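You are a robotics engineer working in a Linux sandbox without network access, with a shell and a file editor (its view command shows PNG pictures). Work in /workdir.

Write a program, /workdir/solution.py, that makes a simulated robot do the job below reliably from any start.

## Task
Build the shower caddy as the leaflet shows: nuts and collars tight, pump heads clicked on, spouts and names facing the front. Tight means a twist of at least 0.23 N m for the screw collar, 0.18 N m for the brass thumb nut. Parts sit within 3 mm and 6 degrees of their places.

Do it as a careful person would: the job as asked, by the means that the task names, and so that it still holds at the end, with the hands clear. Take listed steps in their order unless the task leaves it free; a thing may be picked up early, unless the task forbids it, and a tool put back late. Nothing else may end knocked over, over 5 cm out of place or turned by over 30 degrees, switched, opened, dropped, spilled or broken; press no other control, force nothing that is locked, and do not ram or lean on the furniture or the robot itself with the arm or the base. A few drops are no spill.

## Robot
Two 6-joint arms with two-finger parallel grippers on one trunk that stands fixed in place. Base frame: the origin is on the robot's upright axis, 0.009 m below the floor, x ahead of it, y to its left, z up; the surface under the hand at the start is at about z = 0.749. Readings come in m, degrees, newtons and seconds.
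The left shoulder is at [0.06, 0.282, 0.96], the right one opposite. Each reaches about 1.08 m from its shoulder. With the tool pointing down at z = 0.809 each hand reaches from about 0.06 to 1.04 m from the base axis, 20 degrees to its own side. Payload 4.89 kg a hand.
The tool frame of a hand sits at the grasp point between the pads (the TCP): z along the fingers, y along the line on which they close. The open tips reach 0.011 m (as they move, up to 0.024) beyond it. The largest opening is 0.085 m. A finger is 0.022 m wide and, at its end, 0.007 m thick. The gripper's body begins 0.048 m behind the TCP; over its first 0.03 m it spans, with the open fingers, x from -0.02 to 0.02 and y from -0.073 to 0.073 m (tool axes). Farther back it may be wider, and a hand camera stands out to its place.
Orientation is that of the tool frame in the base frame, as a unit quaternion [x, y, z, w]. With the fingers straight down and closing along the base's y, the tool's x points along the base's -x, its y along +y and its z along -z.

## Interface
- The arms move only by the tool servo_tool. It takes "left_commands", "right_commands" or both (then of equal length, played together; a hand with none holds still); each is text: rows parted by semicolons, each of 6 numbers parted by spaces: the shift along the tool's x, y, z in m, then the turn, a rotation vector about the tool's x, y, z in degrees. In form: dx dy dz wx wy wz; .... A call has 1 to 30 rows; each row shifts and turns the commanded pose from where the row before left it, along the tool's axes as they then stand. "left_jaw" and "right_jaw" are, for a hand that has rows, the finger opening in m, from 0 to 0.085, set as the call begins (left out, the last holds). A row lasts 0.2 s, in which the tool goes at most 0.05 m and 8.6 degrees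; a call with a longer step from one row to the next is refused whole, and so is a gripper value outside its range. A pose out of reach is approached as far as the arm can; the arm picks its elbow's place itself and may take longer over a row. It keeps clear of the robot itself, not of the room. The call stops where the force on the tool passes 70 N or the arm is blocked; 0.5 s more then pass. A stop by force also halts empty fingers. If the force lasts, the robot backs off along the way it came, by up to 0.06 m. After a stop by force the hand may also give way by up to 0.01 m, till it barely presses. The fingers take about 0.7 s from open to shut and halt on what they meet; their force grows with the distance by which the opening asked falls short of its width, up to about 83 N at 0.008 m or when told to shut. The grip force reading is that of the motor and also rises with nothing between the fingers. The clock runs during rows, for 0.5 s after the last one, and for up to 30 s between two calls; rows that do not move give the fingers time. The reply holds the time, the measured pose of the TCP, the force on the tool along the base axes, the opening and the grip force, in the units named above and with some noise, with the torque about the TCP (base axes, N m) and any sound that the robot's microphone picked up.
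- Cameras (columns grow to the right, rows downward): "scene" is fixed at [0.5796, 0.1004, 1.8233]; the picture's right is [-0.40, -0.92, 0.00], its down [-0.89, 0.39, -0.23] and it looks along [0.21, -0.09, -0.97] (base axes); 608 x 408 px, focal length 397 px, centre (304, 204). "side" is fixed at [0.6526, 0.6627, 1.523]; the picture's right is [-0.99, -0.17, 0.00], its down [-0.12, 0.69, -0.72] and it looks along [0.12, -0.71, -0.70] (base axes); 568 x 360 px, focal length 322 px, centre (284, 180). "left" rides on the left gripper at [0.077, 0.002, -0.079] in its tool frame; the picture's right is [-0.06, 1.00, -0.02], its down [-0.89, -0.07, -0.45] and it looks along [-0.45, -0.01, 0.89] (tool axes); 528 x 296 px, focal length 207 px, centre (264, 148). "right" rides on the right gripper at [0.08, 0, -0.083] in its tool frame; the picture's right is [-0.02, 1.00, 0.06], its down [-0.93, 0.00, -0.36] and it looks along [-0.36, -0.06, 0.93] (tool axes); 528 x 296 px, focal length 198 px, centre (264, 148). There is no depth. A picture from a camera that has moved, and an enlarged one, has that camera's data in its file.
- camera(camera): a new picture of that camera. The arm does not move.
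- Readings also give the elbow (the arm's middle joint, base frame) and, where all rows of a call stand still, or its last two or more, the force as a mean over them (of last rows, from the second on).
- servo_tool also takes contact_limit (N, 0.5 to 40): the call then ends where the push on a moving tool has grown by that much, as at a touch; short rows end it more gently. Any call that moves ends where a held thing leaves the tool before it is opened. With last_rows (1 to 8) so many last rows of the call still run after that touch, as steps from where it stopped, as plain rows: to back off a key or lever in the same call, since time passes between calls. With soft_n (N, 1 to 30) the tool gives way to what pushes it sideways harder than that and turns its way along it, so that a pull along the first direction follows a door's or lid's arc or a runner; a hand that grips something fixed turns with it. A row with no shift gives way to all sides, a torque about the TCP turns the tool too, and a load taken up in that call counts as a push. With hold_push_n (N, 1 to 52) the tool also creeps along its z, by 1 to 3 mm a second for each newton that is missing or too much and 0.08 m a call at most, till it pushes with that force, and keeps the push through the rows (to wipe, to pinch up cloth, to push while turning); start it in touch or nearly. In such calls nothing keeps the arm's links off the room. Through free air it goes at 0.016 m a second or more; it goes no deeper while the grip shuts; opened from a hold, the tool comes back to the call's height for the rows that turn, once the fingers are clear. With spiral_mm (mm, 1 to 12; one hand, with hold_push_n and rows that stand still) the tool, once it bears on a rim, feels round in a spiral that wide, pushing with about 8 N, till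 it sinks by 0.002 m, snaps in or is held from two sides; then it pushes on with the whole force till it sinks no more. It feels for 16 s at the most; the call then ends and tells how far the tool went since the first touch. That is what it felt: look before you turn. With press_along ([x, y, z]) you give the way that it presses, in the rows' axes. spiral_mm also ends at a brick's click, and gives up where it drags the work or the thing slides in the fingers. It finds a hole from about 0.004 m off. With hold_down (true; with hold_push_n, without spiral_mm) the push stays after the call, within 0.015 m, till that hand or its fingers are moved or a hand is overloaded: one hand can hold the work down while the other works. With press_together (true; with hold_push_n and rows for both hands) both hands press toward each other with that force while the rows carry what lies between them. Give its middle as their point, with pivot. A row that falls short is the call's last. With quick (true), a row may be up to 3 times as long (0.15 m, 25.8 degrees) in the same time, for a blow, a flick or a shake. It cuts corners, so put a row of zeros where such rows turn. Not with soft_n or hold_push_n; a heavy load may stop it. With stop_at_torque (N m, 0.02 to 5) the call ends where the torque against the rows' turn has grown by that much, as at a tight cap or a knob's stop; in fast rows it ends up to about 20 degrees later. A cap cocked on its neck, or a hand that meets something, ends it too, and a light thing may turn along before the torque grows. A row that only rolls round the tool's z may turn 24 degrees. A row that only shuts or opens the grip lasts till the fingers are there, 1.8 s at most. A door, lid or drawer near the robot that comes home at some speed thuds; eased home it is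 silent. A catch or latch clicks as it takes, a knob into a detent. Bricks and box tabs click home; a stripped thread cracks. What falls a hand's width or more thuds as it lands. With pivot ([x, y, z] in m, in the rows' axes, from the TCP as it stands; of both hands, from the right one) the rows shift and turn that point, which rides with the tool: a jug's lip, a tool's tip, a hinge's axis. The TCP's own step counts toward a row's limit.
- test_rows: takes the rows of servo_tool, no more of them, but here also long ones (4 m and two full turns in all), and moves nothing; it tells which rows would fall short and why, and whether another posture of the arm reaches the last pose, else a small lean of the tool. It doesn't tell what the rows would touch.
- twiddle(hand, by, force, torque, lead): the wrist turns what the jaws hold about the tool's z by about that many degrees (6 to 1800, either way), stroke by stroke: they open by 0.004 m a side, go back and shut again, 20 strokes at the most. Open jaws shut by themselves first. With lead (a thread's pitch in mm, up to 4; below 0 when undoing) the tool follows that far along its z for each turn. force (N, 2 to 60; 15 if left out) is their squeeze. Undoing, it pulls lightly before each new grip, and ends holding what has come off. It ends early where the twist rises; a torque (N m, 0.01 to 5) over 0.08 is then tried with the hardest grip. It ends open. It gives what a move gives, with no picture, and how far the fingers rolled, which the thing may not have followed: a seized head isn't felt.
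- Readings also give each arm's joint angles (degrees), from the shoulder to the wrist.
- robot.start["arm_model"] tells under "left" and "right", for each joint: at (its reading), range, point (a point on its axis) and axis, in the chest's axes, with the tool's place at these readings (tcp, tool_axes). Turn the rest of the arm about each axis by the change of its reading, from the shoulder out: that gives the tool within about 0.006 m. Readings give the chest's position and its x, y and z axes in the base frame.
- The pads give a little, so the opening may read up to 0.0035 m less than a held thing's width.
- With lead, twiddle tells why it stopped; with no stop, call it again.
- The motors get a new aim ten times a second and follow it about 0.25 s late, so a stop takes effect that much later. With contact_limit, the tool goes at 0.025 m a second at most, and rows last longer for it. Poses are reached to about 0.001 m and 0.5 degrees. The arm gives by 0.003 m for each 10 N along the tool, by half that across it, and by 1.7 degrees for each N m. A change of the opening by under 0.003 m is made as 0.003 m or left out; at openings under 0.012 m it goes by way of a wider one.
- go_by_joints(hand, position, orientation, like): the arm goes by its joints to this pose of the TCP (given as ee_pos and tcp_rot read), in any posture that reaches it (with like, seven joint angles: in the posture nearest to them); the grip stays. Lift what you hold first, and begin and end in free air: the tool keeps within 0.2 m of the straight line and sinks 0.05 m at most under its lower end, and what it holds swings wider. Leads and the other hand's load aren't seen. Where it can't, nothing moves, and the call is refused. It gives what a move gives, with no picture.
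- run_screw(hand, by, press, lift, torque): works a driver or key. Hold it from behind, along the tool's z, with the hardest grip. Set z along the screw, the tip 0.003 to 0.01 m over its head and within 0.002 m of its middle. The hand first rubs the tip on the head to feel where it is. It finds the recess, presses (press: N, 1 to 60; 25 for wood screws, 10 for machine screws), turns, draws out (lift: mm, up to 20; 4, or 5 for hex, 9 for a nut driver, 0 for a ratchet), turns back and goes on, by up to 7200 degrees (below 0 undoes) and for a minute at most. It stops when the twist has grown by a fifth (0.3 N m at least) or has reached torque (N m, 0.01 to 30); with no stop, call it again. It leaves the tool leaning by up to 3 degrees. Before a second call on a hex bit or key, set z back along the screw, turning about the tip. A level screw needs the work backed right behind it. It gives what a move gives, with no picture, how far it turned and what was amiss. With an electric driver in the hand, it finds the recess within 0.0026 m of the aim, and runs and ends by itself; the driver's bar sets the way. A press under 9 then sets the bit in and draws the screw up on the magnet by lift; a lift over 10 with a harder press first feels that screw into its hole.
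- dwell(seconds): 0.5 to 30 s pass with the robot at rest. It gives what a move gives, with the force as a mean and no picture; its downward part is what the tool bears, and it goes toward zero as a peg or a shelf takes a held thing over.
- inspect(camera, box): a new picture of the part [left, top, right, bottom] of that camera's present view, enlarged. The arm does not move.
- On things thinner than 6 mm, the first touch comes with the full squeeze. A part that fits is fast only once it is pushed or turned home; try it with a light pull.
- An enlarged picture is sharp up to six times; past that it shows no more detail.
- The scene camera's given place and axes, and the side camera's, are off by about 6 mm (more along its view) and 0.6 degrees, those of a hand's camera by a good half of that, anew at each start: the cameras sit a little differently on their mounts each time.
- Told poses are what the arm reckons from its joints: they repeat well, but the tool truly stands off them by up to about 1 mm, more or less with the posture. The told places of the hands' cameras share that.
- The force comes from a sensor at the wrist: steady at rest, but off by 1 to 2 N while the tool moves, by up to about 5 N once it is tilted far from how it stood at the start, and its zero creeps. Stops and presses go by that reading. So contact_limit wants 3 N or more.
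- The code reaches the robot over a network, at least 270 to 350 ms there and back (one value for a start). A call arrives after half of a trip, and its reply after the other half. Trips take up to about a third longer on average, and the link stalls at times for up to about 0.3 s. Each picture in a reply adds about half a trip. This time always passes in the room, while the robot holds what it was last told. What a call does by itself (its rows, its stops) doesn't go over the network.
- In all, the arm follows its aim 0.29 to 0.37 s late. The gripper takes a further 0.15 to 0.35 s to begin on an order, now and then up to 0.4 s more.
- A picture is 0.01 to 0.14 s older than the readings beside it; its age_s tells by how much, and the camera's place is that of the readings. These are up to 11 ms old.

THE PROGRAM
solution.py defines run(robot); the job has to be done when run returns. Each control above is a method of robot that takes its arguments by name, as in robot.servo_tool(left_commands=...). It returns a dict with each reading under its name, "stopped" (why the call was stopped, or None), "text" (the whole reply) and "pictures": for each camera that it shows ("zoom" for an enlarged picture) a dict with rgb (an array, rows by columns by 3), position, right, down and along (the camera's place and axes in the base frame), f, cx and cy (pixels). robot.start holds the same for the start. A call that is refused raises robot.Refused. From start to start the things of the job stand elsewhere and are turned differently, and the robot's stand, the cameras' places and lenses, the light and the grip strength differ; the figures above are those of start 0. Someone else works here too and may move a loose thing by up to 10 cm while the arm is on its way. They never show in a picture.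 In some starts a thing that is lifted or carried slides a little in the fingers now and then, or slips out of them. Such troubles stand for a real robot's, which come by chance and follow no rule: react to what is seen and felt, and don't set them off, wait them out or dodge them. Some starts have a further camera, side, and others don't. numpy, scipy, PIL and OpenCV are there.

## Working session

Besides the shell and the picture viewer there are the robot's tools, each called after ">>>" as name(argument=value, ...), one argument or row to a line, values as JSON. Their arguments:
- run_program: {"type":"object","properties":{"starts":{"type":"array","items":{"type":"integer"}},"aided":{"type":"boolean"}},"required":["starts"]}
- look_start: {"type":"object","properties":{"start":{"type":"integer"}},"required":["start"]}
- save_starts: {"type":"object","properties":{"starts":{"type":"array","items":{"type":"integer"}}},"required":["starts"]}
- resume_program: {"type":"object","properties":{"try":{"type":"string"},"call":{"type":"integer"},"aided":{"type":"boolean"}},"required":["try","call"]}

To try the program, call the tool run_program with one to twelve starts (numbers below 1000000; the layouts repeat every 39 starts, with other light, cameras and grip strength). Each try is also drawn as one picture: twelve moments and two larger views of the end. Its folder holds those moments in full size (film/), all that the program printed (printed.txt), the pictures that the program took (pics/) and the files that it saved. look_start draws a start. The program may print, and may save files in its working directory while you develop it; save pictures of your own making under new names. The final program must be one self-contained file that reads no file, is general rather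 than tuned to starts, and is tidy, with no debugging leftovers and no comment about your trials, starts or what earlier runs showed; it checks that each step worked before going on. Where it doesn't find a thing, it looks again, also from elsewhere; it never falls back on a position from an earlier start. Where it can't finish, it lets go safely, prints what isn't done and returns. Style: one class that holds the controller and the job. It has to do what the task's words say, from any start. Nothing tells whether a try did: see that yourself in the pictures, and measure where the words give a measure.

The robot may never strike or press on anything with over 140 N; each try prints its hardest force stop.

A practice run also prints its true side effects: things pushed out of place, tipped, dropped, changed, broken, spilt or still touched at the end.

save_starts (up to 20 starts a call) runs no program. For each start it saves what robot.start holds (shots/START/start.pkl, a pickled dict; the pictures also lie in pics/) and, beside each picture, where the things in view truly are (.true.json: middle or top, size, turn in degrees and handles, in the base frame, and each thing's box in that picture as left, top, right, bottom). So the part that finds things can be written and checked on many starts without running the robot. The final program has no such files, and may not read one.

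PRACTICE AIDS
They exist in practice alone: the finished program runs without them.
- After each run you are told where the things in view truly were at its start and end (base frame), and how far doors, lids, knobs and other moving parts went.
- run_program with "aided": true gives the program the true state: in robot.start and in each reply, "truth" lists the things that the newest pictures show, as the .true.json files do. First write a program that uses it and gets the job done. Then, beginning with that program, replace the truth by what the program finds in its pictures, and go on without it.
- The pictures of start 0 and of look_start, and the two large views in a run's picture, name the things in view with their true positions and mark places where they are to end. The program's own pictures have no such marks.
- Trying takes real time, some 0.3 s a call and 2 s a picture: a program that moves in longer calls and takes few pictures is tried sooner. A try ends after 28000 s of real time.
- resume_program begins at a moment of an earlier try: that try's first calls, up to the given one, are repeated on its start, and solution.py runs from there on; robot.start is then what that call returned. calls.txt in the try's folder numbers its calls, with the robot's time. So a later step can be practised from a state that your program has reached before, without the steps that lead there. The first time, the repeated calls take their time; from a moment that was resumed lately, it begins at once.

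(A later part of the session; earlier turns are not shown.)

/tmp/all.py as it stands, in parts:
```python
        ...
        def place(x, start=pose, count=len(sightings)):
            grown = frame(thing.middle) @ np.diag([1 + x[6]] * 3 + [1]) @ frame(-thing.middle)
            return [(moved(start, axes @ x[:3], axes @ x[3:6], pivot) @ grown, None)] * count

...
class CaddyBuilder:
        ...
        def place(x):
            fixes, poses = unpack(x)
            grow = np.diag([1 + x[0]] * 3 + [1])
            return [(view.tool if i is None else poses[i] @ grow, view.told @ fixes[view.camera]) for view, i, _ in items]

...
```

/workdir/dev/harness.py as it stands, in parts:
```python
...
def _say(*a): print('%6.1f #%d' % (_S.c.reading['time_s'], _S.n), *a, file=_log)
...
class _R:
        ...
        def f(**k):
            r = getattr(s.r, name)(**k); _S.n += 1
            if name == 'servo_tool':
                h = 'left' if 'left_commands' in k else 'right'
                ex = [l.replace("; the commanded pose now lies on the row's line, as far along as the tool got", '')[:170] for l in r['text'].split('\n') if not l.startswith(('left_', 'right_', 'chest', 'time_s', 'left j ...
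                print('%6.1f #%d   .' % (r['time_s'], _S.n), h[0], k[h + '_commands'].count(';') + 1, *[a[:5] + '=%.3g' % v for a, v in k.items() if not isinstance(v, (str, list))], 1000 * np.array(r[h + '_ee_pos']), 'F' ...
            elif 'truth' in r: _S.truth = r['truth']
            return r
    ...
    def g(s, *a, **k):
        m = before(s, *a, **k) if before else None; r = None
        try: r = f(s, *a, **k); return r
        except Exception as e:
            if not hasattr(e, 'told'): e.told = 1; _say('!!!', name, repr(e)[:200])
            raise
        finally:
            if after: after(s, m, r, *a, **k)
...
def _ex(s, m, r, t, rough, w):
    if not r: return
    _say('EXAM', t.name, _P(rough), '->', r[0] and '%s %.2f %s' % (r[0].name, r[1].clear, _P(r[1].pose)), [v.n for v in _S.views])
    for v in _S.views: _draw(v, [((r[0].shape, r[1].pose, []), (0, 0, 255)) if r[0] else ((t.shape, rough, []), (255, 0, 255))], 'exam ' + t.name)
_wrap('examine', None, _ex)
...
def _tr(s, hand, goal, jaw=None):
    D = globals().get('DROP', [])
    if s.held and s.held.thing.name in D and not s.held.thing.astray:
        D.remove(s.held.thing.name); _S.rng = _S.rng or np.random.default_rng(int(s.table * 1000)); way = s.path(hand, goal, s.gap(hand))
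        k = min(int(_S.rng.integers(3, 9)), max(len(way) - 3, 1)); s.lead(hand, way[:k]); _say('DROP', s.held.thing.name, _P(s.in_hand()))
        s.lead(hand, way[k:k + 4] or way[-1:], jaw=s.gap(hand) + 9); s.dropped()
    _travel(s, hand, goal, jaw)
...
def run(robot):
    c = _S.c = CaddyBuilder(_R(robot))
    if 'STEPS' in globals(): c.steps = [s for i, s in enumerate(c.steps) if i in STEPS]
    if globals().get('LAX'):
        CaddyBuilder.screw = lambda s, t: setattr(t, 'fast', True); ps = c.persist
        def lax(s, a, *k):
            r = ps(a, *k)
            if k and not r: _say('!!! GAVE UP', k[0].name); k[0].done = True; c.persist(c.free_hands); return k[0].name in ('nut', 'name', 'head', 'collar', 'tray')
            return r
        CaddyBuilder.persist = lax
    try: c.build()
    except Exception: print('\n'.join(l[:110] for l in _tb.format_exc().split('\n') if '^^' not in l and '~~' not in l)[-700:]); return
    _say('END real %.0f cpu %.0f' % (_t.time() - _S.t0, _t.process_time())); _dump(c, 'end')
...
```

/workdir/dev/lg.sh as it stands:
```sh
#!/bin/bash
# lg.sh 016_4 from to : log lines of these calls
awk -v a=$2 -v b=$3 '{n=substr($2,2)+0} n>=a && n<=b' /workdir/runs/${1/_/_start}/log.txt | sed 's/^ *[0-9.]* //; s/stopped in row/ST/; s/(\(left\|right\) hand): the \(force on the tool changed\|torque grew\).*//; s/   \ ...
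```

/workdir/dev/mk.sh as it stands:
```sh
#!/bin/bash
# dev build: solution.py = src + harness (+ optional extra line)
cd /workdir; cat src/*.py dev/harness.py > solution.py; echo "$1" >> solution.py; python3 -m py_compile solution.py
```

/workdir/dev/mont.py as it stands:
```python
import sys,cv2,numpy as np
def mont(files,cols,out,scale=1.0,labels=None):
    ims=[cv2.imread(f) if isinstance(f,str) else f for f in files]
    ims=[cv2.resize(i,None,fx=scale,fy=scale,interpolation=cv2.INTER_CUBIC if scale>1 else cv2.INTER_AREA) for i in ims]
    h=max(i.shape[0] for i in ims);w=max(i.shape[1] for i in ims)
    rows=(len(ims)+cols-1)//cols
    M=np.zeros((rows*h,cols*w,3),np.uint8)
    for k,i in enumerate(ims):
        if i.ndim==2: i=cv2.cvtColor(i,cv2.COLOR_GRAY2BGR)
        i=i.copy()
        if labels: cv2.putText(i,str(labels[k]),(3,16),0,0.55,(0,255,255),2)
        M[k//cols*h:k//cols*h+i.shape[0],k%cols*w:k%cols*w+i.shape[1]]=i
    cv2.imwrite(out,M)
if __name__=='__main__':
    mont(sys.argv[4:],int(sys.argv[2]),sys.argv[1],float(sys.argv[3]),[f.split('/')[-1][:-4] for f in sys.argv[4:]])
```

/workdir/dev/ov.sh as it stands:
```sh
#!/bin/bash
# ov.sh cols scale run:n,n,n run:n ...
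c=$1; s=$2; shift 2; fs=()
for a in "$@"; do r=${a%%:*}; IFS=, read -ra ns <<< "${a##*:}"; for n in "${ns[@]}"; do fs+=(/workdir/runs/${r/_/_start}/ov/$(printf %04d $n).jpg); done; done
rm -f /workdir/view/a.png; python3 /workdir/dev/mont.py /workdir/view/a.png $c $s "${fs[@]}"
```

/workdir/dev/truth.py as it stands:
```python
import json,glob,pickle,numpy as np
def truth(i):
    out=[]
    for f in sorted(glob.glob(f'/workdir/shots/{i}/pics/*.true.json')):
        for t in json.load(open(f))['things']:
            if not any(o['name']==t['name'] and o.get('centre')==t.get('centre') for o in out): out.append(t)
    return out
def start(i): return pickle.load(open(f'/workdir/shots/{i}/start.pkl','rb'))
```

```bash
cd /workdir/dev && python3 - <<'E'
s=open('harness.py').read()
s=s.replace("c.steps = [s for i, s in enumerate(c.steps) if i in STEPS]","c.steps = [c.steps[i] for i in STEPS]")
s=s.replace("k = min(int(_S.rng.integers(3, 9)), max(len(way) - 3, 1))","k = min(int(_S.rng.integers(3, 11)), max(len(way) - 3, 1))")
s=s.replace("return k[0].name in ('nut', 'name', 'head', 'collar', 'tray')","[setattr(x, 'done', True) for x in c.steps if k[0].name in ('bottle', 'pump') and x.name in ('pump', 'collar', 'head') and x.place[0] == k[0].place[0]]; return True")
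s=s.replace("and not s.held.thing.astray:","and not hasattr(s.held.thing, 'ex') and not s.held.thing.astray:")
s=s.replace("""    if not r: return
    _say('EXAM'""","""    if not r: return
    if r[0]: r[0].ex = 1
    _say('EXAM'""")
open('harness.py','w').write(s)
E
./mk.sh "STEPS=[16,17,18,1,2,4,5,6,7,8,10,11,13,14]; DROP=['bottle','nut','pump','collar','head','name']*2; LAX=1"
```

```text
(no output)
```

>>> run_program(
  starts=[20,22,26,27],
)

```text
start 20: the program ran to its end; ended at 2303 s after 1172 calls; force stops 0; side effects: caddy nut on the floor; picture: runs/024_start20/film.png
truly, at the start (base frame, m): caddy base middle [0.903, -0.027, 0.8], turned -69.0 degrees; green caddy bottle middle [0.934, 0.282, 0.797], turned 122.0 degrees; dip tube pump middle [0.787, -0.27, 0.814], turned -42.0 degrees; green name plate middle [0.691, -0.332, 0.758], turned 88.0 degrees; orange caddy bottle middle [0.891, 0.214, 0.797], turned 103.0 degrees; dip tube pump middle [0.825, -0.304, 0.814], turned -128.0 degrees; orange name plate middle [0.693, -0.254, 0.758], turned 88.0 degrees; pink caddy bottle middle [0.751, 0.472, 0.797], turned 103.0 degrees; dip tube pump middle [0.863, -0.338, 0.814], turned 33.0 degrees; pink name plate middle [0.688, -0.409, 0.758], turned 88.0 degrees; lock plate middle [0.687, -0.078, 0.754], turned 94.0 degrees; white drip tray middle [0.622, 0.064, 0.748], turned -93.0 degrees; screw collar middle [0.797, 0.22, 0.746], turned -86.0 degrees; pump head middle [0.837, 0.338, 0.748], turned 36.0 degrees; screw collar middle [0.612, -0.216, 0.746], turned -101.0 degrees; pump head middle [0.726, 0.16, 0.748], turned -172.0 degrees
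truly, at the end (base frame, m): caddy base middle [0.829, -0.02, 0.8], turned -90.0 degrees; green caddy bottle middle [0.855, 0.045, 0.803], turned -91.0 degrees; dip tube pump middle [0.855, 0.045, 0.829], turned 33.0 degrees; green name plate middle [0.73, -0.285, 0.741], turned -79.0 degrees; orange caddy bottle middle [0.855, -0.02, 0.803], turned 90.0 degrees; dip tube pump middle [0.855, -0.019, 0.829], turned 162.0 degrees; orange name plate middle [0.734, -0.227, 0.741], turned 115.0 degrees; pink caddy bottle middle [0.751, 0.472, 0.797], turned 103.0 degrees; dip tube pump middle [0.864, -0.338, 0.814], turned 33.0 degrees; pink name plate middle [0.774, -0.086, 0.759], turned -90.0 degrees; lock plate middle [0.855, -0.019, 0.841], turned 90.0 degrees; white drip tray middle [0.622, 0.064, 0.748], turned -93.0 degrees; screw collar middle [0.855, -0.02, 0.864], turned 103.0 degrees; pump head middle [0.608, -0.106, 0.747], turned -86.0 degrees; screw collar middle [0.612, -0.216, 0.746], turned -101.0 degrees; pump head middle [0.84, -0.019, 0.894], turned -90.0 degrees
Mishap: the name has slipped out of the fingers
Mishap: no hand can bring the name to its seat
Mishap: no hand can bring the name to its seat
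Mishap: the name has slipped out of the fingers
Mishap: no hand can get at the name
Mishap: no hand can get at the name
Mishap: the bottle has slipped out of the fingers
Mishap: the bottle has slipped out of the fingers
Mishap: the nut has slipped out of the fingers
Mishap: the nut has slipped out of the fingers
Mishap: the nut is not where it should be
Mishap: the nut is not where it should be
Mishap: the pump has slipped out of the fingers
Mishap: the pump has slipped out of the fingers
Mishap: the collar has slipped out of the fingers
Mishap: the collar has slipped out of the fingers
Mishap: the head has slipped out of the fingers
Mishap: the head has slipped out of the fingers
Mishap: the head was not gripped: it is not between the fingers
The caddy is built.

start 22: the program ran to its end; ended at 2027 s after 973 calls; force stops 0; side effects: none; picture: runs/024_start22/film.png
truly, at the start (base frame, m): caddy base middle [0.904, -0.027, 0.808], turned -85.0 degrees; green caddy bottle middle [0.847, 0.265, 0.804], turned -4.0 degrees; dip tube pump middle [0.875, -0.252, 0.823], turned 88.0 degrees; green name plate middle [0.763, -0.348, 0.761], turned 75.0 degrees; orange caddy bottle middle [1.006, 0.228, 0.804], turned -12.0 degrees; dip tube pump middle [0.885, -0.309, 0.823], turned -134.0 degrees; orange name plate middle [0.719, -0.514, 0.761], turned 75.0 degrees; pink caddy bottle middle [0.74, 0.387, 0.804], turned 130.0 degrees; dip tube pump middle [0.895, -0.365, 0.823], turned 140.0 degrees; pink name plate middle [0.741, -0.431, 0.761], turned 75.0 degrees; lock plate middle [0.751, -0.095, 0.755], turned -84.0 degrees; white drip tray middle [0.652, -0.1, 0.75], turned -84.0 degrees; screw collar middle [0.894, 0.318,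 0.748], turned -104.0 degrees; pump head middle [0.628, 0.075, 0.75], turned -126.0 degrees; screw collar middle [0.871, 0.158, 0.748], turned -49.0 degrees; pump head middle [0.783, 0.318, 0.75], turned -119.0 degrees
truly, at the end (base frame, m): caddy base middle [0.876, -0.039, 0.808], turned -76.0 degrees; green caddy bottle middle [0.887, 0.038, 0.811], turned 14.0 degrees; dip tube pump middle [0.887, 0.037, 0.84], turned 139.0 degrees; green name plate middle [0.803, 0.018, 0.762], turned -76.0 degrees; orange caddy bottle middle [0.905, -0.032, 0.811], turned 14.0 degrees; dip tube pump middle [0.905, -0.032, 0.84], turned -31.0 degrees; orange name plate middle [0.82, -0.052, 0.762], turned -76.0 degrees; pink caddy bottle middle [0.74, 0.387, 0.804], turned 130.0 degrees; dip tube pump middle [0.895, -0.365, 0.823], turned 140.0 degrees; pink name plate middle [0.835, -0.124, 0.762], turned -76.0 degrees; lock plate middle [0.904, -0.031, 0.853], turned -76.0 degrees; white drip tray middle [0.652, -0.1, 0.75], turned -84.0 degrees; screw collar middle [0.905, -0.032, 0.879], turned -149.0 degrees; pump head middle [0.889, -0.036, 0.912], turned -76.0 degrees; screw collar middle [0.887, 0.038, 0.879], turned -26.0 degrees; pump head middle [0.783, 0.318, 0.75], turned -119.0 degrees
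Mishap: the name has slipped out of the fingers
Mishap: the name has slipped out of the fingers
Mishap: the bottle has slipped out of the fingers
Mishap: the bottle has slipped out of the fingers
Mishap: the nut has slipped out of the fingers
Mishap: the nut has slipped out of the fingers
Mishap: no hand can get at the nut
Mishap: no hand can get at the nut
Mishap: no hand can get at the nut
Mishap: the pump has slipped out of the fingers
Mishap: the pump has slipped out of the fingers
Mishap: the collar has slipped out of the fingers
Mishap: the head has slipped out of the fingers
The caddy is built.

start 26: the program ran to its end; ended at 1863 s after 1003 calls; force stops 0; side effects: none; picture: runs/024_start26/film.png
truly, at the start (base frame, m): caddy base middle [0.841, -0.042, 0.812], turned -97.0 degrees; green caddy bottle middle [0.774, 0.447, 0.808], turned 105.0 degrees; dip tube pump middle [0.835, -0.256, 0.827], turned 97.0 degrees; green name plate middle [0.718, -0.258, 0.766], turned -94.0 degrees; orange caddy bottle middle [1.021, 0.404, 0.808], turned -143.0 degrees; dip tube pump middle [0.852, -0.309, 0.827], turned 26.0 degrees; orange name plate middle [0.712, -0.341, 0.766], turned 86.0 degrees; pink caddy bottle middle [0.878, 0.157, 0.808], turned 0.0 degrees; dip tube pump middle [0.87, -0.361, 0.827], turned -25.0 degrees; pink name plate middle [0.706, -0.425, 0.766], turned -94.0 degrees; lock plate middle [0.713, -0.002, 0.762], turned -99.0 degrees; white drip tray middle [0.632, -0.103, 0.755], turned -89.0 degrees; screw collar middle [0.617, -0.335, 0.754], turned -68.0 degrees; pump head middle [0.725, 0.186, 0.756], turned 7.0 degrees; screw collar middle [0.875, 0.312, 0.754], turned -58.0 degrees; pump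 head middle [0.732, 0.264, 0.756], turned -106.0 degrees
truly, at the end (base frame, m): caddy base middle [0.841, -0.042, 0.812], turned -97.0 degrees; green caddy bottle middle [0.877, 0.024, 0.815], turned 173.0 degrees; dip tube pump middle [0.919, -0.04, 0.757], turned -21.0 degrees; green name plate middle [0.791, 0.034, 0.767], turned -97.0 degrees; orange caddy bottle middle [0.87, -0.045, 0.815], turned -97.0 degrees; dip tube pump middle [0.877, 0.024, 0.843], turned 66.0 degrees; orange name plate middle [0.783, -0.036, 0.767], turned -97.0 degrees; pink caddy bottle middle [0.878, 0.156, 0.808], turned -1.0 degrees; dip tube pump middle [0.869, -0.045, 0.843], turned 26.0 degrees; pink name plate middle [0.774, -0.106, 0.767], turned -97.0 degrees; lock plate middle [0.868, -0.046, 0.856], turned -97.0 degrees; white drip tray middle [0.632, -0.103, 0.755], turned -89.0 degrees; screw collar middle [0.617, -0.335, 0.754], turned -68.0 degrees; pump head middle [0.725, 0.186, 0.756], turned 7.0 degrees; screw collar middle [0.877, 0.024, 0.881], turned 173.0 degrees; pump head middle [0.853, -0.044, 0.913], turned -96.0 degrees
Mishap: the name has slipped out of the fingers
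Mishap: the name has slipped out of the fingers
Mishap: the bottle has slipped out of the fingers
Mishap: the bottle has slipped out of the fingers
Mishap: the nut has slipped out of the fingers
Mishap: the nut is not where it should be
Mishap: the nut has slipped out of the fingers
Mishap: the pump has slipped out of the fingers
Mishap: the pump has slipped out of the fingers
Mishap: the collar has slipped out of the fingers
Mishap: the collar has slipped out of the fingers
Mishap: the head sits askew
The caddy is built.

start 27: the program ran to its end; ended at 1680 s after 1010 calls; force stops 0; side effects: none; picture: runs/024_start27/film.png
truly, at the start (base frame, m): caddy base middle [0.875, -0.116, 0.808], turned -88.0 degrees; green caddy bottle middle [0.915, 0.107, 0.805], turned -123.0 degrees; dip tube pump middle [0.986, -0.346, 0.824], turned -116.0 degrees; green name plate middle [0.698, -0.49, 0.761], turned 79.0 degrees; orange caddy bottle middle [0.994, 0.115, 0.805], turned -161.0 degrees; dip tube pump middle [0.941, -0.383, 0.824], turned -84.0 degrees; orange name plate middle [0.73, -0.317, 0.761], turned 79.0 degrees; pink caddy bottle middle [0.873, 0.208, 0.805], turned -20.0 degrees; dip tube pump middle [0.896, -0.42, 0.824], turned -148.0 degrees; pink name plate middle [0.714, -0.403, 0.761], turned 79.0 degrees; lock plate middle [0.737, -0.057, 0.755], turned -81.0 degrees; white drip tray middle [0.644, -0.202, 0.749], turned 86.0 degrees; screw collar middle [0.669, 0.206, 0.747], turned -74.0 degrees; pump head middle [0.749, 0.298, 0.75], turned 55.0 degrees; screw collar middle [0.633, -0.385, 0.747], turned -103.0 degrees; pump head middle [0.796, 0.104, 0.75], turned 57.0 degrees
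truly, at the end (base frame, m): caddy base middle [0.875, -0.116, 0.808], turned -88.0 degrees; green caddy bottle middle [0.902, -0.042, 0.812], turned -178.0 degrees; dip tube pump middle [1.04, -0.248, 0.748], turned 139.0 degrees; green name plate middle [0.81, -0.044, 0.762], turned -89.0 degrees; orange caddy bottle middle [0.905, -0.116, 0.812], turned 92.0 degrees; dip tube pump middle [0.994, -0.263, 0.748], turned 153.0 degrees; orange name plate middle [0.739, -0.24, 0.741], turned 111.0 degrees; pink caddy bottle middle [0.605, -0.009, 0.765], turned -86.0 degrees; dip tube pump middle [0.902, -0.041, 0.841], turned -132.0 degrees; pink name plate middle [0.816, -0.192, 0.762], turned -88.0 degrees; lock plate middle [0.906, -0.116, 0.855], turned -88.0 degrees; white drip tray middle [0.644, -0.202, 0.749], turned 86.0 degrees; screw collar middle [0.902, -0.042, 0.883], turned 168.0 degrees; pump head middle [0.749, 0.298, 0.75], turned 55.0 degrees; screw collar middle [0.633, -0.385, 0.747], turned -103.0 degrees; pump head middle [0.796, 0.104, 0.75], turned 57.0 degrees
Mishap: the name has slipped out of the fingers
Mishap: the name has slipped out of the fingers
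Mishap: no hand can get at the name
Mishap: no hand can get at the name
Mishap: the bottle has slipped out of the fingers
Mishap: the bottle has slipped out of the fingers
Mishap: the nut has slipped out of the fingers
Mishap: the nut has slipped out of the fingers
Mishap: no hand can get at the nut
Mishap: no hand can get at the nut
Mishap: the pump has slipped out of the fingers
Mishap: the pump has slipped out of the fingers
Mishap: no hand can get at the pump
Mishap: no hand can get at the pump
Mishap: no hand can get at the pump
Mishap: the collar has slipped out of the fingers
Mishap: the head has slipped out of the fingers
Mishap: the head is not where it should be
Mishap: the head is not where it should be
The caddy is built.
```

```bash
cd /workdir/dev && cat > rs.sh <<'E'
#!/bin/bash
# rs.sh 024_20 [from to]: recovery summary
./lg.sh $1 ${2:-0} ${3:-9999} 200 | grep -E "DROP|EXAM|!!!|STOP" | grep -v "has slipped" | sed -E 's/\.[0-9]*([] ])/\1/g; s/RuntimeError//; s/EXAM (\w+) \[[^]]*\] \S+ \S+ -> ([a-z]+) 0/EX \2/' | cut -c1-90
E
chmod +x rs.sh; ./rs.sh 024_20 | awk '!s[$2$3$4$5]++' | paste - - ; echo; ./rs.sh 024_22 | awk '!s[$2$3$4$5]++' | grep -E "nut|!!!" | paste - -; echo; ./rs.sh 024_27 | awk '!s[$2$3$4$5]++' | paste - -
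```

```text
#57 DROP name [711 -256 842] h131 t0.4	#96 EX name [717 -285 740] h102 t90 [96, 94]
#100 !!! stopover ('no hand can bring the name to its seat')	#134 !!! GAVE UP name
#146 DROP name [700 -240 772] h103 t0.3	#185 EX name [747 -220 739] h-64 t89 [185, 183]
#185 !!! install ('no hand can get at the name')	#223 EX name [746 -221 741] h-65 t89 [223, 221]
#273 DROP bottle [933 282 846] h-57 t0.3	#312 EX bottle [918 316 762] h153 t90 [312, 310]
#317 STOP [634 247 761] h120 t90.0	#358 DROP bottle [883 209 755 ] h-69 t0.4
#395 EX bottle [884 197 738] h25 t0 [395, 393]	#441 DROP nut [832 219 768] h-85 t0.1
#480 EX nut [844 178 739] h-0 t0 [480, 478]	#567 DROP nut [714 -261 839] h-95 t0.3
#606 EX nut [682 -387 760] h75 t53 [606, 604]	#610 !!! fit ('the nut is not where it should be')
#648 EXAM nut [705 -255 749] h-91 t105 -> None [648, 646]	#652 EXAM nut [689 -247 759] h94 t75 -> None [652, 650]
#656 EX nut [677 -388 762] h73 t52 [656, 654]	#660 !!! GAVE UP nut
#670 DROP pump [790 -206 858] h-158 t2.5	#709 EX pump [758 -165 750] h147 t86 [709, 707]
#713 EX nut [686 -251 760] h101 t53 [713, 711]	#713 STOP [675 183 741] h150 t85.0
#755 DROP pump [833 -275 858] h-107 t0.4	#792 EX pump [842 -224 741] h152 t81 [792, 790]
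#796 EX nut [684 -304 761] h106 t53 [796, 794]	#796 STOP [624 -401 741] h180 t85.0
#837 DROP collar [787 316 754] h-32 t0.7	#876 EX collar [829 295 753] h80 t177 [876, 874]
#881 EX nut [682 -385 761] h79 t53 [881, 879]	#881 STOP [617 -80 753] h60 t90.0
#923 DROP collar [837 128 877] h-85 t0.0	#962 EX collar [789 273 753] h-163 t177 [962, 960]
#967 EX nut [680 -387 763] h80 t53 [967, 965]	#1010 DROP head [696 337 755] h-92 t0.0
#1049 EX head [701 310 748] h-17 t83 [1049, 1047]	#1063 DROP head [826 221 778] h-10 t4.7
#1102 EX head [795 199 757] h-157 t178 [1102, 1100]	#1107 EXAM nut [684 -412 760] h90 t76 -> None [1107, 1105]
#1111 EXAM nut [693 -430 738] h126 t31 -> None [1111, 1109]	#1115 EXAM nut [689 -266 750] h102 t84 -> None [1115, 1113]
#1119 EX nut [677 -389 764 ] h75 t53 [1119, 1117]	#1119 STOP [627 -87 749] h-30 t90.0
#1132 STOP [722 84 738] h-90 t0.0	#1140 !!! take ('the head was not gripped: it is not between the fingers')
#1140 !!! GAVE UP head	

#402 DROP nut [726 -119 774] h-98 t0.3	#441 EX nut [754 -144 743 ] h102 t52 [441, 439]
#449 DROP nut [693 -362 756] h-106 t0.6	#488 EX nut [710 -322 740 ] h-1 t0 [488, 486]
#492 EXAM nut [762 -351 753] h64 t52 -> None [492, 490]	#496 EXAM nut [779 -190 771] h-165 t103 -> None [496, 494]
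#500 EX nut [753 -133 740] h90 t52 [500, 498]	#519 !!! install ('no hand can get at the nut')
#557 EXAM nut [751 -129 747 ] h93 t73 -> None [557, 555]	#561 EXAM nut [762 -353 752 ] h62 t52 -> None [561, 559]
#565 EX nut [752 -130 742] h94 t58 [565, 563]	#603 EX nut [759 -162 742] h85 t53 [603, 601]
#603 !!! GAVE UP nut	#654 EXAM nut [770 -124 752] h-82 t107 -> None [654, 652]
#658 EXAM nut [763 -353 749] h62 t49 -> None [658, 656]	#662 EX nut [757 -157 747] h88 t56 [662, 660]
#729 EX nut [760 -162 742] h87 t52 [729, 727]	#818 EX nut [755 -157 746] h86 t54 [818, 816]
#916 EXAM nut [735 -71 746] h119 t74 -> None [916, 914]	#920 EXAM nut [760 -161 747] h89 t76 -> None [920, 918]
#924 EXAM nut [764 -348 750] h62 t51 -> None [924, 922]	#928 EXAM nut [777 -191 772] h-165 t103 -> None [928, 926]
#932 EXAM nut [718 -537 740] h99 t28 -> None [932, 930]	

#44 DROP name [702 -475 791] h86 t0.1	#83 EX name [708 -455 754] h97 t0 [83, 81]
#118 DROP name [740 -290 767] h101 t0.3	#157 EX name [725 -245 741] h110 t90 [157, 155]
#157 !!! install ('no hand can get at the name')	#195 EX name [752 -234 740] h-68 t89 [195, 193]
#195 !!! GAVE UP name	#201 STOP [715 -403 744] h-100 t0.0
#241 DROP bottle [912 87 850] h-119 t0.5	#278 EX bottle [922 132 765] h143 t90 [278, 276]
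#282 EX bottle [1010 136 740] h61 t0 [282, 280]	#287 STOP [660 288 739] h0 t0.0
#301 STOP [648 -36 739] h60 t0.0	#309 DROP bottle [760 85 774] h65 t0.2
#348 EX bottle [670 -5 765] h-86 t90 [348, 346]	#348 STOP [864 127 764] h180 t90.0
#426 DROP nut [788 188 755] h-80 t0.1	#465 EX nut [797 178 739 ] h-0 t0 [465, 463]
#528 DROP nut [803 -361 755] h-97 t0.2	#567 EX nut [837 -369 753] h151 t89 [567, 565]
#605 !!! GAVE UP nut	#615 DROP pump [988 -345 873] h-120 t0.8
#652 EX pump [988 -301 744] h136 t85 [652, 650]	#656 EX nut [838 -369 752 ] h151 t89 [656, 654]
#664 DROP pump [941 -384 873] h-130 t0.7	#701 EX pump [956 -325 742] h149 t85 [701, 699]
#757 EX pump [988 -300 743] h136 t85 [757, 755]	#795 EX pump [989 -300 741] h136 t85 [795, 793]
#795 !!! GAVE UP pump	#805 DROP collar [775 79 776 ] h-77 t0.5
#844 EX pump [989 -301 742] h137 t85 [844, 842]	#849 EX collar [810 9 763] h-27 t179 [849, 847]
#849 STOP [627 84 756] h90 t90.0	#888 DROP head [866 191 758] h-79 t0.5
#927 EX head [865 187 742] h-89 t18 [927, 925]	#969 !!! fit ('the head is not where it should be')
#1007 !!! GAVE UP head	
```

```bash
cd /workdir/dev && for s in 20 22 26 27; do grep -h "EXAM" ../runs/024_start$s/log.txt | grep -v None | sed -E 's/.*-> ([a-z]+) 0(\.[0-9]+) .* t([0-9]+)\..*/\1\2@\3/' | tr '\n' ' '; echo; done; ./lg.sh 024_20 1119 1141 150 | grep -v -E "^#[0-9]+ [lr] "; ./lg.sh 024_27 927 970 150 | cut -c1-130 | tail -42
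```

```text
name.77@90 name.93@89 name.92@89 bottle.86@90 name.93@89 bottle.90@0 nut.85@0 nut.47@53 nut.51@52 pump.71@86 nut.45@53 pump.70@81 nut.47@53 collar.72@177 nut.47@53 collar.73@177 nut.51@53 head.81@83 nut.49@53 head.82@178 nut.51@53 
name.93@90 name.82@0 bottle.78@90 collar.76@0 head.67@0 bottle.88@0 nut.58@52 nut.86@0 nut.50@52 nut.60@58 nut.47@53 pump.80@0 nut.52@56 pump.77@0 nut.55@52 collar.78@0 nut.61@54 head.67@80 
name.69@116 name.84@0 bottle.82@102 head.66@10 bottle.86@89 head.79@1 nut.82@179 nut.85@0 nut.82@179 pump.77@0 collar.63@177 collar.82@0 
name.83@0 name.95@90 name.94@89 bottle.75@90 bottle.79@0 name.94@90 bottle.79@90 nut.85@0 nut.65@89 nut.65@89 pump.68@85 nut.65@89 pump.74@85 pump.68@85 pump.68@85 pump.68@85 collar.70@179 head.73@18 
#1119 EXAM nut [687. -427.7 748.8] h-89.5 t103.3 -> nut 0.51 [677.3 -389.2 764. ] h75.0 t53.1 [1119, 1117]
#1119 LOOK s=0.9340 z=738.7 missing []
#1119 == STEP head None [-70. 28. 162.] real 2581 cpu 870
#1119 STOP [627.3 -87.8 749.6] h-30.0 t90.0
#1119 HOVER head dark [795.9 199. 757.6] h-157.6 t178.8 right tilt -40 closing 90 90 at [0. -14.8 14.5] cost 42
#1123 fit head dark 0.82 [795.9 198.8 757.6] h-42.5 t177.6 moved [0.1 -0.1 -0. ] [0.6 -1.9 -0.6] [1123, 1121]
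#1125 feel False [-0.3 -0.2 -0.6]
#1128 grip head 0.72 foot [-0.4 0.3 0.2] [0.3 0.5 0.6]
#1130 feel True [0.2 -1.1 6.1]
#1132 STOP [722.8 84. 738.7] h-90.0 t0.0
#1132 HOVER head dark [627.3 -87.8 749.6] h-30.0 t90.0 left tilt 40 closing 90 90 at [0. -14.8 14.5] cost 41
#1137 fit head dark 0.49 [620.5 -93. 748.9] h-40.1 t86.2 moved [-7.5 -3.7 -1.3] [6. 0.7 -5.5] [1137, 1135]
#1139 feel False [0.3 -0.1 -0. ]
#1140 !!! take RuntimeError('the head was not gripped: it is not between the fingers')
#1140 !!! GAVE UP head
#940 fit pump light -0.13 [896.2 -41.6 767.6] h-88.0 t0.2 moved [-5.6 0.2 -0.7] [-0. 0. -0.1] [940, 938]
#941 r 1 [889.2 -42.1 950.1] F [3.4 -0.9 0.8] T 0.06 0.49 0.04 gap 25.3 34 e46 s15
#942 r 5 conta=4 [889.3 -42. 946.2] F [3.8 -1.7 1. ] T 0.17 0.52 0.08 gap 25.3 34 e47 s15 ST 5 
#942 feel True [0. -0.1 4.6]
#943 r 3 conta=8 [889.4 -41.8 946.1] F [3. -1.6 5.9] T 0.14 0.43 0.06 gap 25.3 34 e47 s15
#943 feel False [0.1 0.2 4.5]
#944 r 2 [889. -42.4 946.2] F [4.2 -2.1 4.4] T 0.26 0.49 0.1 gap 25.3 34 e47 s14
#945 r 3 conta=4 [888.9 -41.8 946.3] F [4. -1.4 1.6] T 0.1 0.54 0.04 gap 25.3 34 e47 s15 ST 3 
#945 feel True [0.1 0.1 4.7]
#946 r 3 conta=8 [888.9 -42.2 946.1] F [3.8 -1.1 8.2] T 0.07 0.37 0.04 gap 25.3 34 e47 s15
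#946 feel False [0. -0.4 4.5]
#947 r 2 [889. -42. 946.2] F [3.9 -1.1 5.9] T 0.1 0.45 0.04 gap 25.3 34 e47 s15
#948 r 3 conta=4 [889.2 -41.7 946.2] F [3.2 -2.2 1.8] T 0.2 0.49 0.1 gap 25.3 34 e47 s14 ST 3 
#948 feel True [0.2 -0.4 4.6]
#949 r 3 conta=8 [889.3 -41.5 946.1] F [2.7 -1.4 8.3] T 0.15 0.38 0.06 gap 25.3 34 e47 s14
#949 feel False [0.1 0.2 4.5]
#950 r 2 [889.1 -42.7 946.2] F [3.7 -0.8 4.4] T 0.21 0.4 0.08 gap 25.3 34 e47 s14
#951 r 3 conta=4 [889.2 -42.3 946.2] F [3.3 -1.5 1.7] T 0.19 0.47 0.08 gap 25.3 34 e47 s15 ST 3 
#951 feel True [-0.3 0.3 4.6]
#952 r 3 conta=8 [889.2 -42.5 946.2] F [3.7 -1.8 7.9] T 0.23 0.38 0.1 gap 25.3 34 e47 s15
#952 feel False [0. -0.2 4.6]
#953 r 2 [888.9 -42.2 946.2] F [4. -2. 5.5] T 0.15 0.43 0.06 gap 25.3 34 e47 s14
#954 r 3 conta=4 [888.4 -42.2 946.1] F [3.4 -1.9 0.9] T 0.18 0.34 0.06 gap 25.3 34 e47 s14 ST 3 
#954 feel True [-0.2 -0.9 4.5]
#955 r 3 conta=8 [888.8 -42.3 945.8] F [2.6 -1.8 7. ] T 0.17 0.31 0.07 gap 25.3 35 e47 s14
#955 feel False [0.4 -0.1 4.2]
#955 SEEK True [-0.3 -0.3 3.2] [0.1 -0.3 0.2]
#956 r 3 [888.9 -42.2 945.6] F [2.9 -2.1 19.8] T 0.2 0.33 0.07 gap 25.3 35 e48 s14
#957 r 3 [885.9 -41.9 934.7] F [-5.6 -2.9 18.4] T 0.14 0.52 0.09 gap 25.3 34 e49 s14
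#958 r 3 [886.2 -41.8 934.5] F [-13.4 -3.8 32.2] T 0.15 0.62 0.08 gap 25.3 34 e49 s14
#959 r 3 [888.7 -41.3 934.6] F [-16.7 -3. 45.3] T 0.11 0.51 0.06 gap 25.3 35 e49 s15
#960 r 2 [888.3 -41.5 930.2] F [-17.7 -2.2 48.8] T 0.07 0.55 0.06 gap 25.3 35 e49 s15
#961 r 2 [889. -42.4 925.1] F [-15. -1.1 48.8] T 0.13 0.49 0.09 gap 24.8 34 e50 s15
#962 r 3 [889.6 -42.9 925.1] F [-12. -0.3 21.5] T 0.22 0.43 0.14 gap 24.8 33 e49 s14
#963 r 1 [890. -43.3 925.5] F [-9.8 0.2 12.9] T 0.28 0.5 0.17 gap 24.8 33 e48 s14
#964 r 1 [890.6 -43.6 926. ] F [-7.6 -0.4 10. ] T 0.29 0.52 0.14 gap 24.8 33 e48 s14
#965 r 1 right=0.0338 [889.7 -43.4 926.1] F [2.7 -1.6 0.8] T 0.16 0.4 0.08 gap 33.9 0 e48 s14
#966 r 3 [894.6 -45.2 959.5] F [4.4 -1.8 0.3] T 0.17 0.6 0.07 gap 33.9 0 e44 s14
#968 r 4 [896.3 -105.4 974.4] F [3.3 -1.4 0. ] T 0.13 0.46 0.06 gap 33.9 0 e51 s10
#969 !!! fit RuntimeError('the head is not where it should be')
#969 fit head dark 0.22 [895.8 -41.7 912.1] h-88.0 t0.2 moved [0. 0. 0.] [0. 0. 0.] [967, 969]
#970 r 1 right=0.0429 [896.4 -105.3 974.5] F [3.4 -1.4 0.2] T 0.12 0.48 0.06 gap 42.9 0 e51 s10
```

```bash
cd /workdir/dev && ./lg.sh 024_27 927 940 170 | grep -v -E "^#[0-9]+ [lr] " | tail -5; ./lg.sh 024_26 880 1003 170 | grep -E "STEP|fit|SEEK|!!!|grip" | tail -16 | cut -c1-140;  ./ov.sh 2 .62 024_27:938,940 024_22:565,441
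```

```text
#927 HOVER head dark [865.8 187. 742.1] h-89.7 t18.9 right tilt -20 closing 180 180 at [0. 0. 12.7] cost 17
#933 fit head dark 0.82 [865.3 186.8 742.8] h-90.2 t18.6 moved [-0.4 -0. 0.8] [0.2 0.3 -0.5] [933, 931]
#935 feel False [0.3 0.1 -0.1]
#940 grip head 0.73 foot [0.2 0. 0.1] [-0. 0.5 -0.1]
#940 fit pump light -0.13 [896.2 -41.6 767.6] h-88.0 t0.2 moved [-5.6 0.2 -0.7] [-0. 0. -0.1] [940, 938]
#902 SEEK True [0.6 -0.3 -0.6] [-0.3 0.1 -0.2]
#907 fit collar dark 0.79 [869. -46.1 872.2] h-96.9 t0.0 moved [0.2 -1.3 -2.4] [-0. 0. 0.] [905, 907]
#907 == STEP head None [-70. 28. 162.] real 1875 cpu 519
#911 fit head dark 0.78 [733.7 307.4 745.3] h-79.0 t2.4 moved [1.6 0.6 -1.4] [-4. 7.4 0.2] [911, 909]
#918 grip head 0.60 foot [-0.5 -0.2 0.5] [-1.6 0.4 -4.2]
#918 fit pump light 0.61 [876.4 24. 771.5] h-96.8 t0.1 moved [0.3 -0.6 -2.1] [0. 0. 0.] [918, 916]
#920 SEEK True [0.1 0.1 1.7] [0.4 0. -0.4]
#934 fit head dark 0.47 [875.8 23.4 903.1] h-91.1 t0.1 moved [-0.6 -2.2 0.7] [-0. -0. 5.9] [932, 934]
#934 !!! insert RuntimeError('the head sits askew')
#976 == STEP head None [-70. 28. 162.] real 2026 cpu 559
#976 == STEP head None [0. 28. 162.] real 2026 cpu 559
#980 fit head dark 0.75 [756. 257.4 746.5] h-124.1 t1.2 moved [0.8 -0.1 -0.3] [-0.4 0.1 0. ] [980, 978]
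#987 grip head 0.71 foot [0.6 0. -0. ] [0.1 0.2 0.2]
#987 fit pump light 0.65 [869.5 -45. 772.9] h-96.8 t0.1 moved [0.6 -0.4 1.1] [0. -0. 0.] [987, 985]
#989 SEEK True [-0. 0. 1.1] [-0. -0.2 -0.1]
#1000 fit head dark 0.69 [868.7 -45. 904. ] h-97.0 t0.1 moved [-0.6 0.3 0.2] [-0. 0. -0.1] [998, 1000]
```

View /workdir/view/a.png

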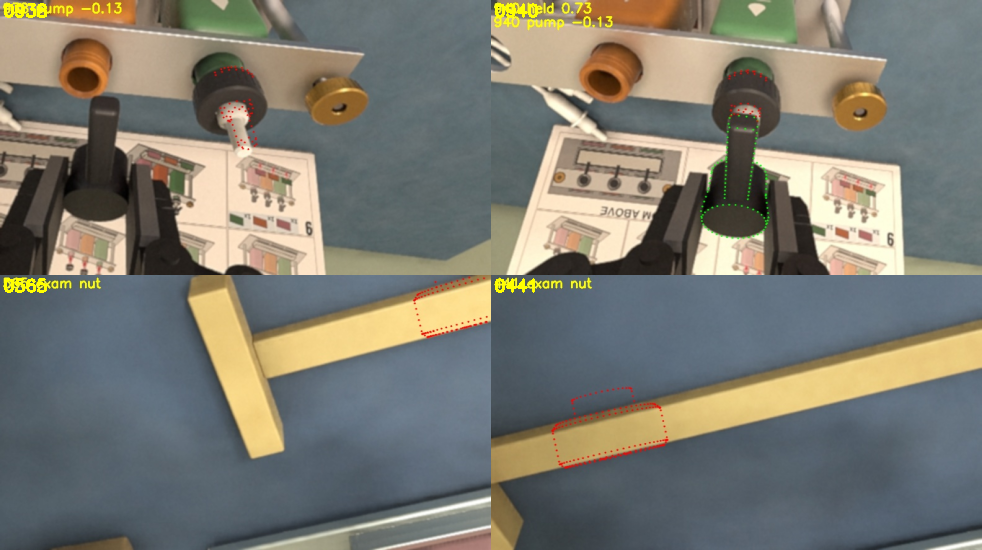

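```bash
cd /workdir/dev && ./ov.sh 2 .62 024_26:911,918,932,934
```

```text
(no output)
```

View /workdir/view/a.png

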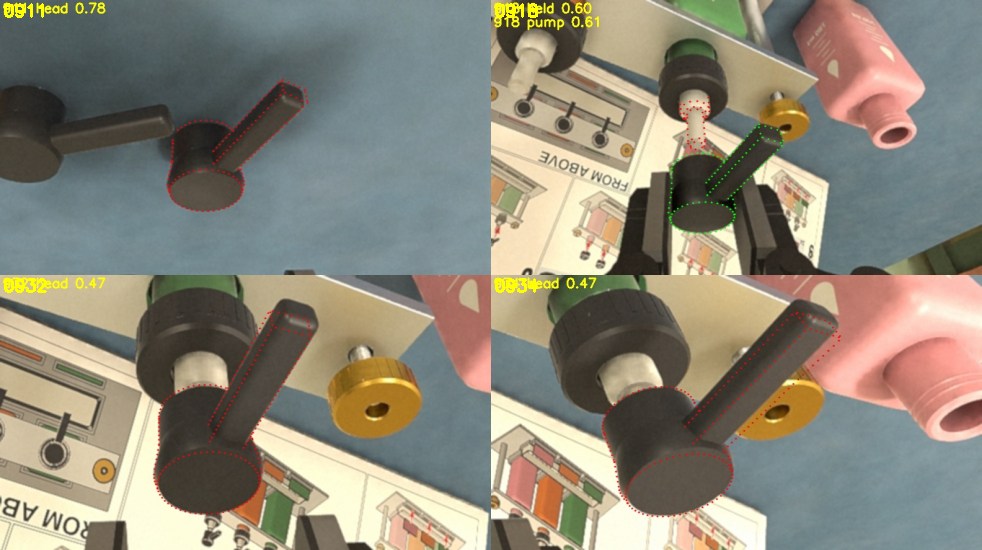

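```bash
cd /workdir/dev && python3 - <<'E'
from ld import *
for d in sorted(glob.glob('/workdir/runs/0[12]*_start*/log.txt')):
    L=[l for l in open(d).read().split('\n') if re.search(r'HOVER head|grip head|fit head',l)]; o=[]
    for i,l in enumerate(L):
        if 'HOVER' in l and i+3<len(L) and 'grip' in L[i+2] and 'fit' in L[i+3]:
            m=re.search(r'tilt (\S+) closing (\S+)',l); g=re.search(r'head (\S+) .*\[(.*)\]',L[i+2]); f=re.search(r'dark (\S+) .*moved \[.*?\] \[(.*?)\]',L[i+3])
            o.append('c%s t%s: %s %s > %s %s'%(m[2],m[1],g[1][1:],g[2].split()[2],f[1][1:],f[2].split()[2]))
    if o: print(d.split('/')[3].replace('start',''),' | '.join(o))
E
```

```text
016_4 c200 t-15: .48 -0.3 > .54 -0.1 | c190 t-10: .56 -1.8 > .49 0.4 | c150 t-10: .48 1.2 > .02 0.
018_1 c160 t-20: .61 0.2 > .64 -0.6
018_4 c200 t-10: .62 0.3 > .68 -0.6
018_5 c150 t-10: .60 -0.1 > .71 0.5
019_11 c180 t-15: .68 0.6 > .73 0.1 | c150 t-20: .61 -0. > .68 -0.1 | c210 t-25: .65 -1.4 > .77 -0.1
019_12 c190 t-15: .74 -0.4 > .73 0.1 | c170 t-10: .70 0.3 > .73 0.9 | c200 t-5: .64 0.7 > .76 -0.3
019_13 c200 t0: .68 0.3 > .71 -0.3 | c160 t-5: .61 0.7 > .71 -0.2 | c180 t-5: .73 -0.1 > .82 0.5
019_14 c190 t-25: .73 -0.2 > .70 -1.7 | c170 t-25: .56 1.2 > .58 -0.6 | c-30 t30: .79 0.3 > .81 -0.3
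021_21 c210 t0: .68 -0.6 > .75 -0.3 | c160 t0: .57 -0.4 > .74 0.1 | c-30 t5: .54 0.3 > .79 -0.5
021_23 c160 t-40: .56 -0.2 > .57 -1. | c210 t-25: .60 -1.1 > .69 -0.2 | c200 t-20: .62 -0.5 > .63 0.5
021_33 c160 t0: .69 -0.8 > .82 0.6 | c210 t0: .72 -0.2 > .81 -0.3 | c170 t-10: .79 0.2 > .82 -0.1
024_20 c210 t-10: .66 -0.9 > .71 -0.2
024_22 c150 t-15: .61 1.1 > .71 -0.5 | c180 t-20: .70 -0.2 > .75 0.6
024_26 c210 t-20: .60 -4.2 > .47 5.9 | c170 t-20: .71 0.2 > .69 -0.1
024_27 c180 t-20: .73 -0.1 > .22 0.
```

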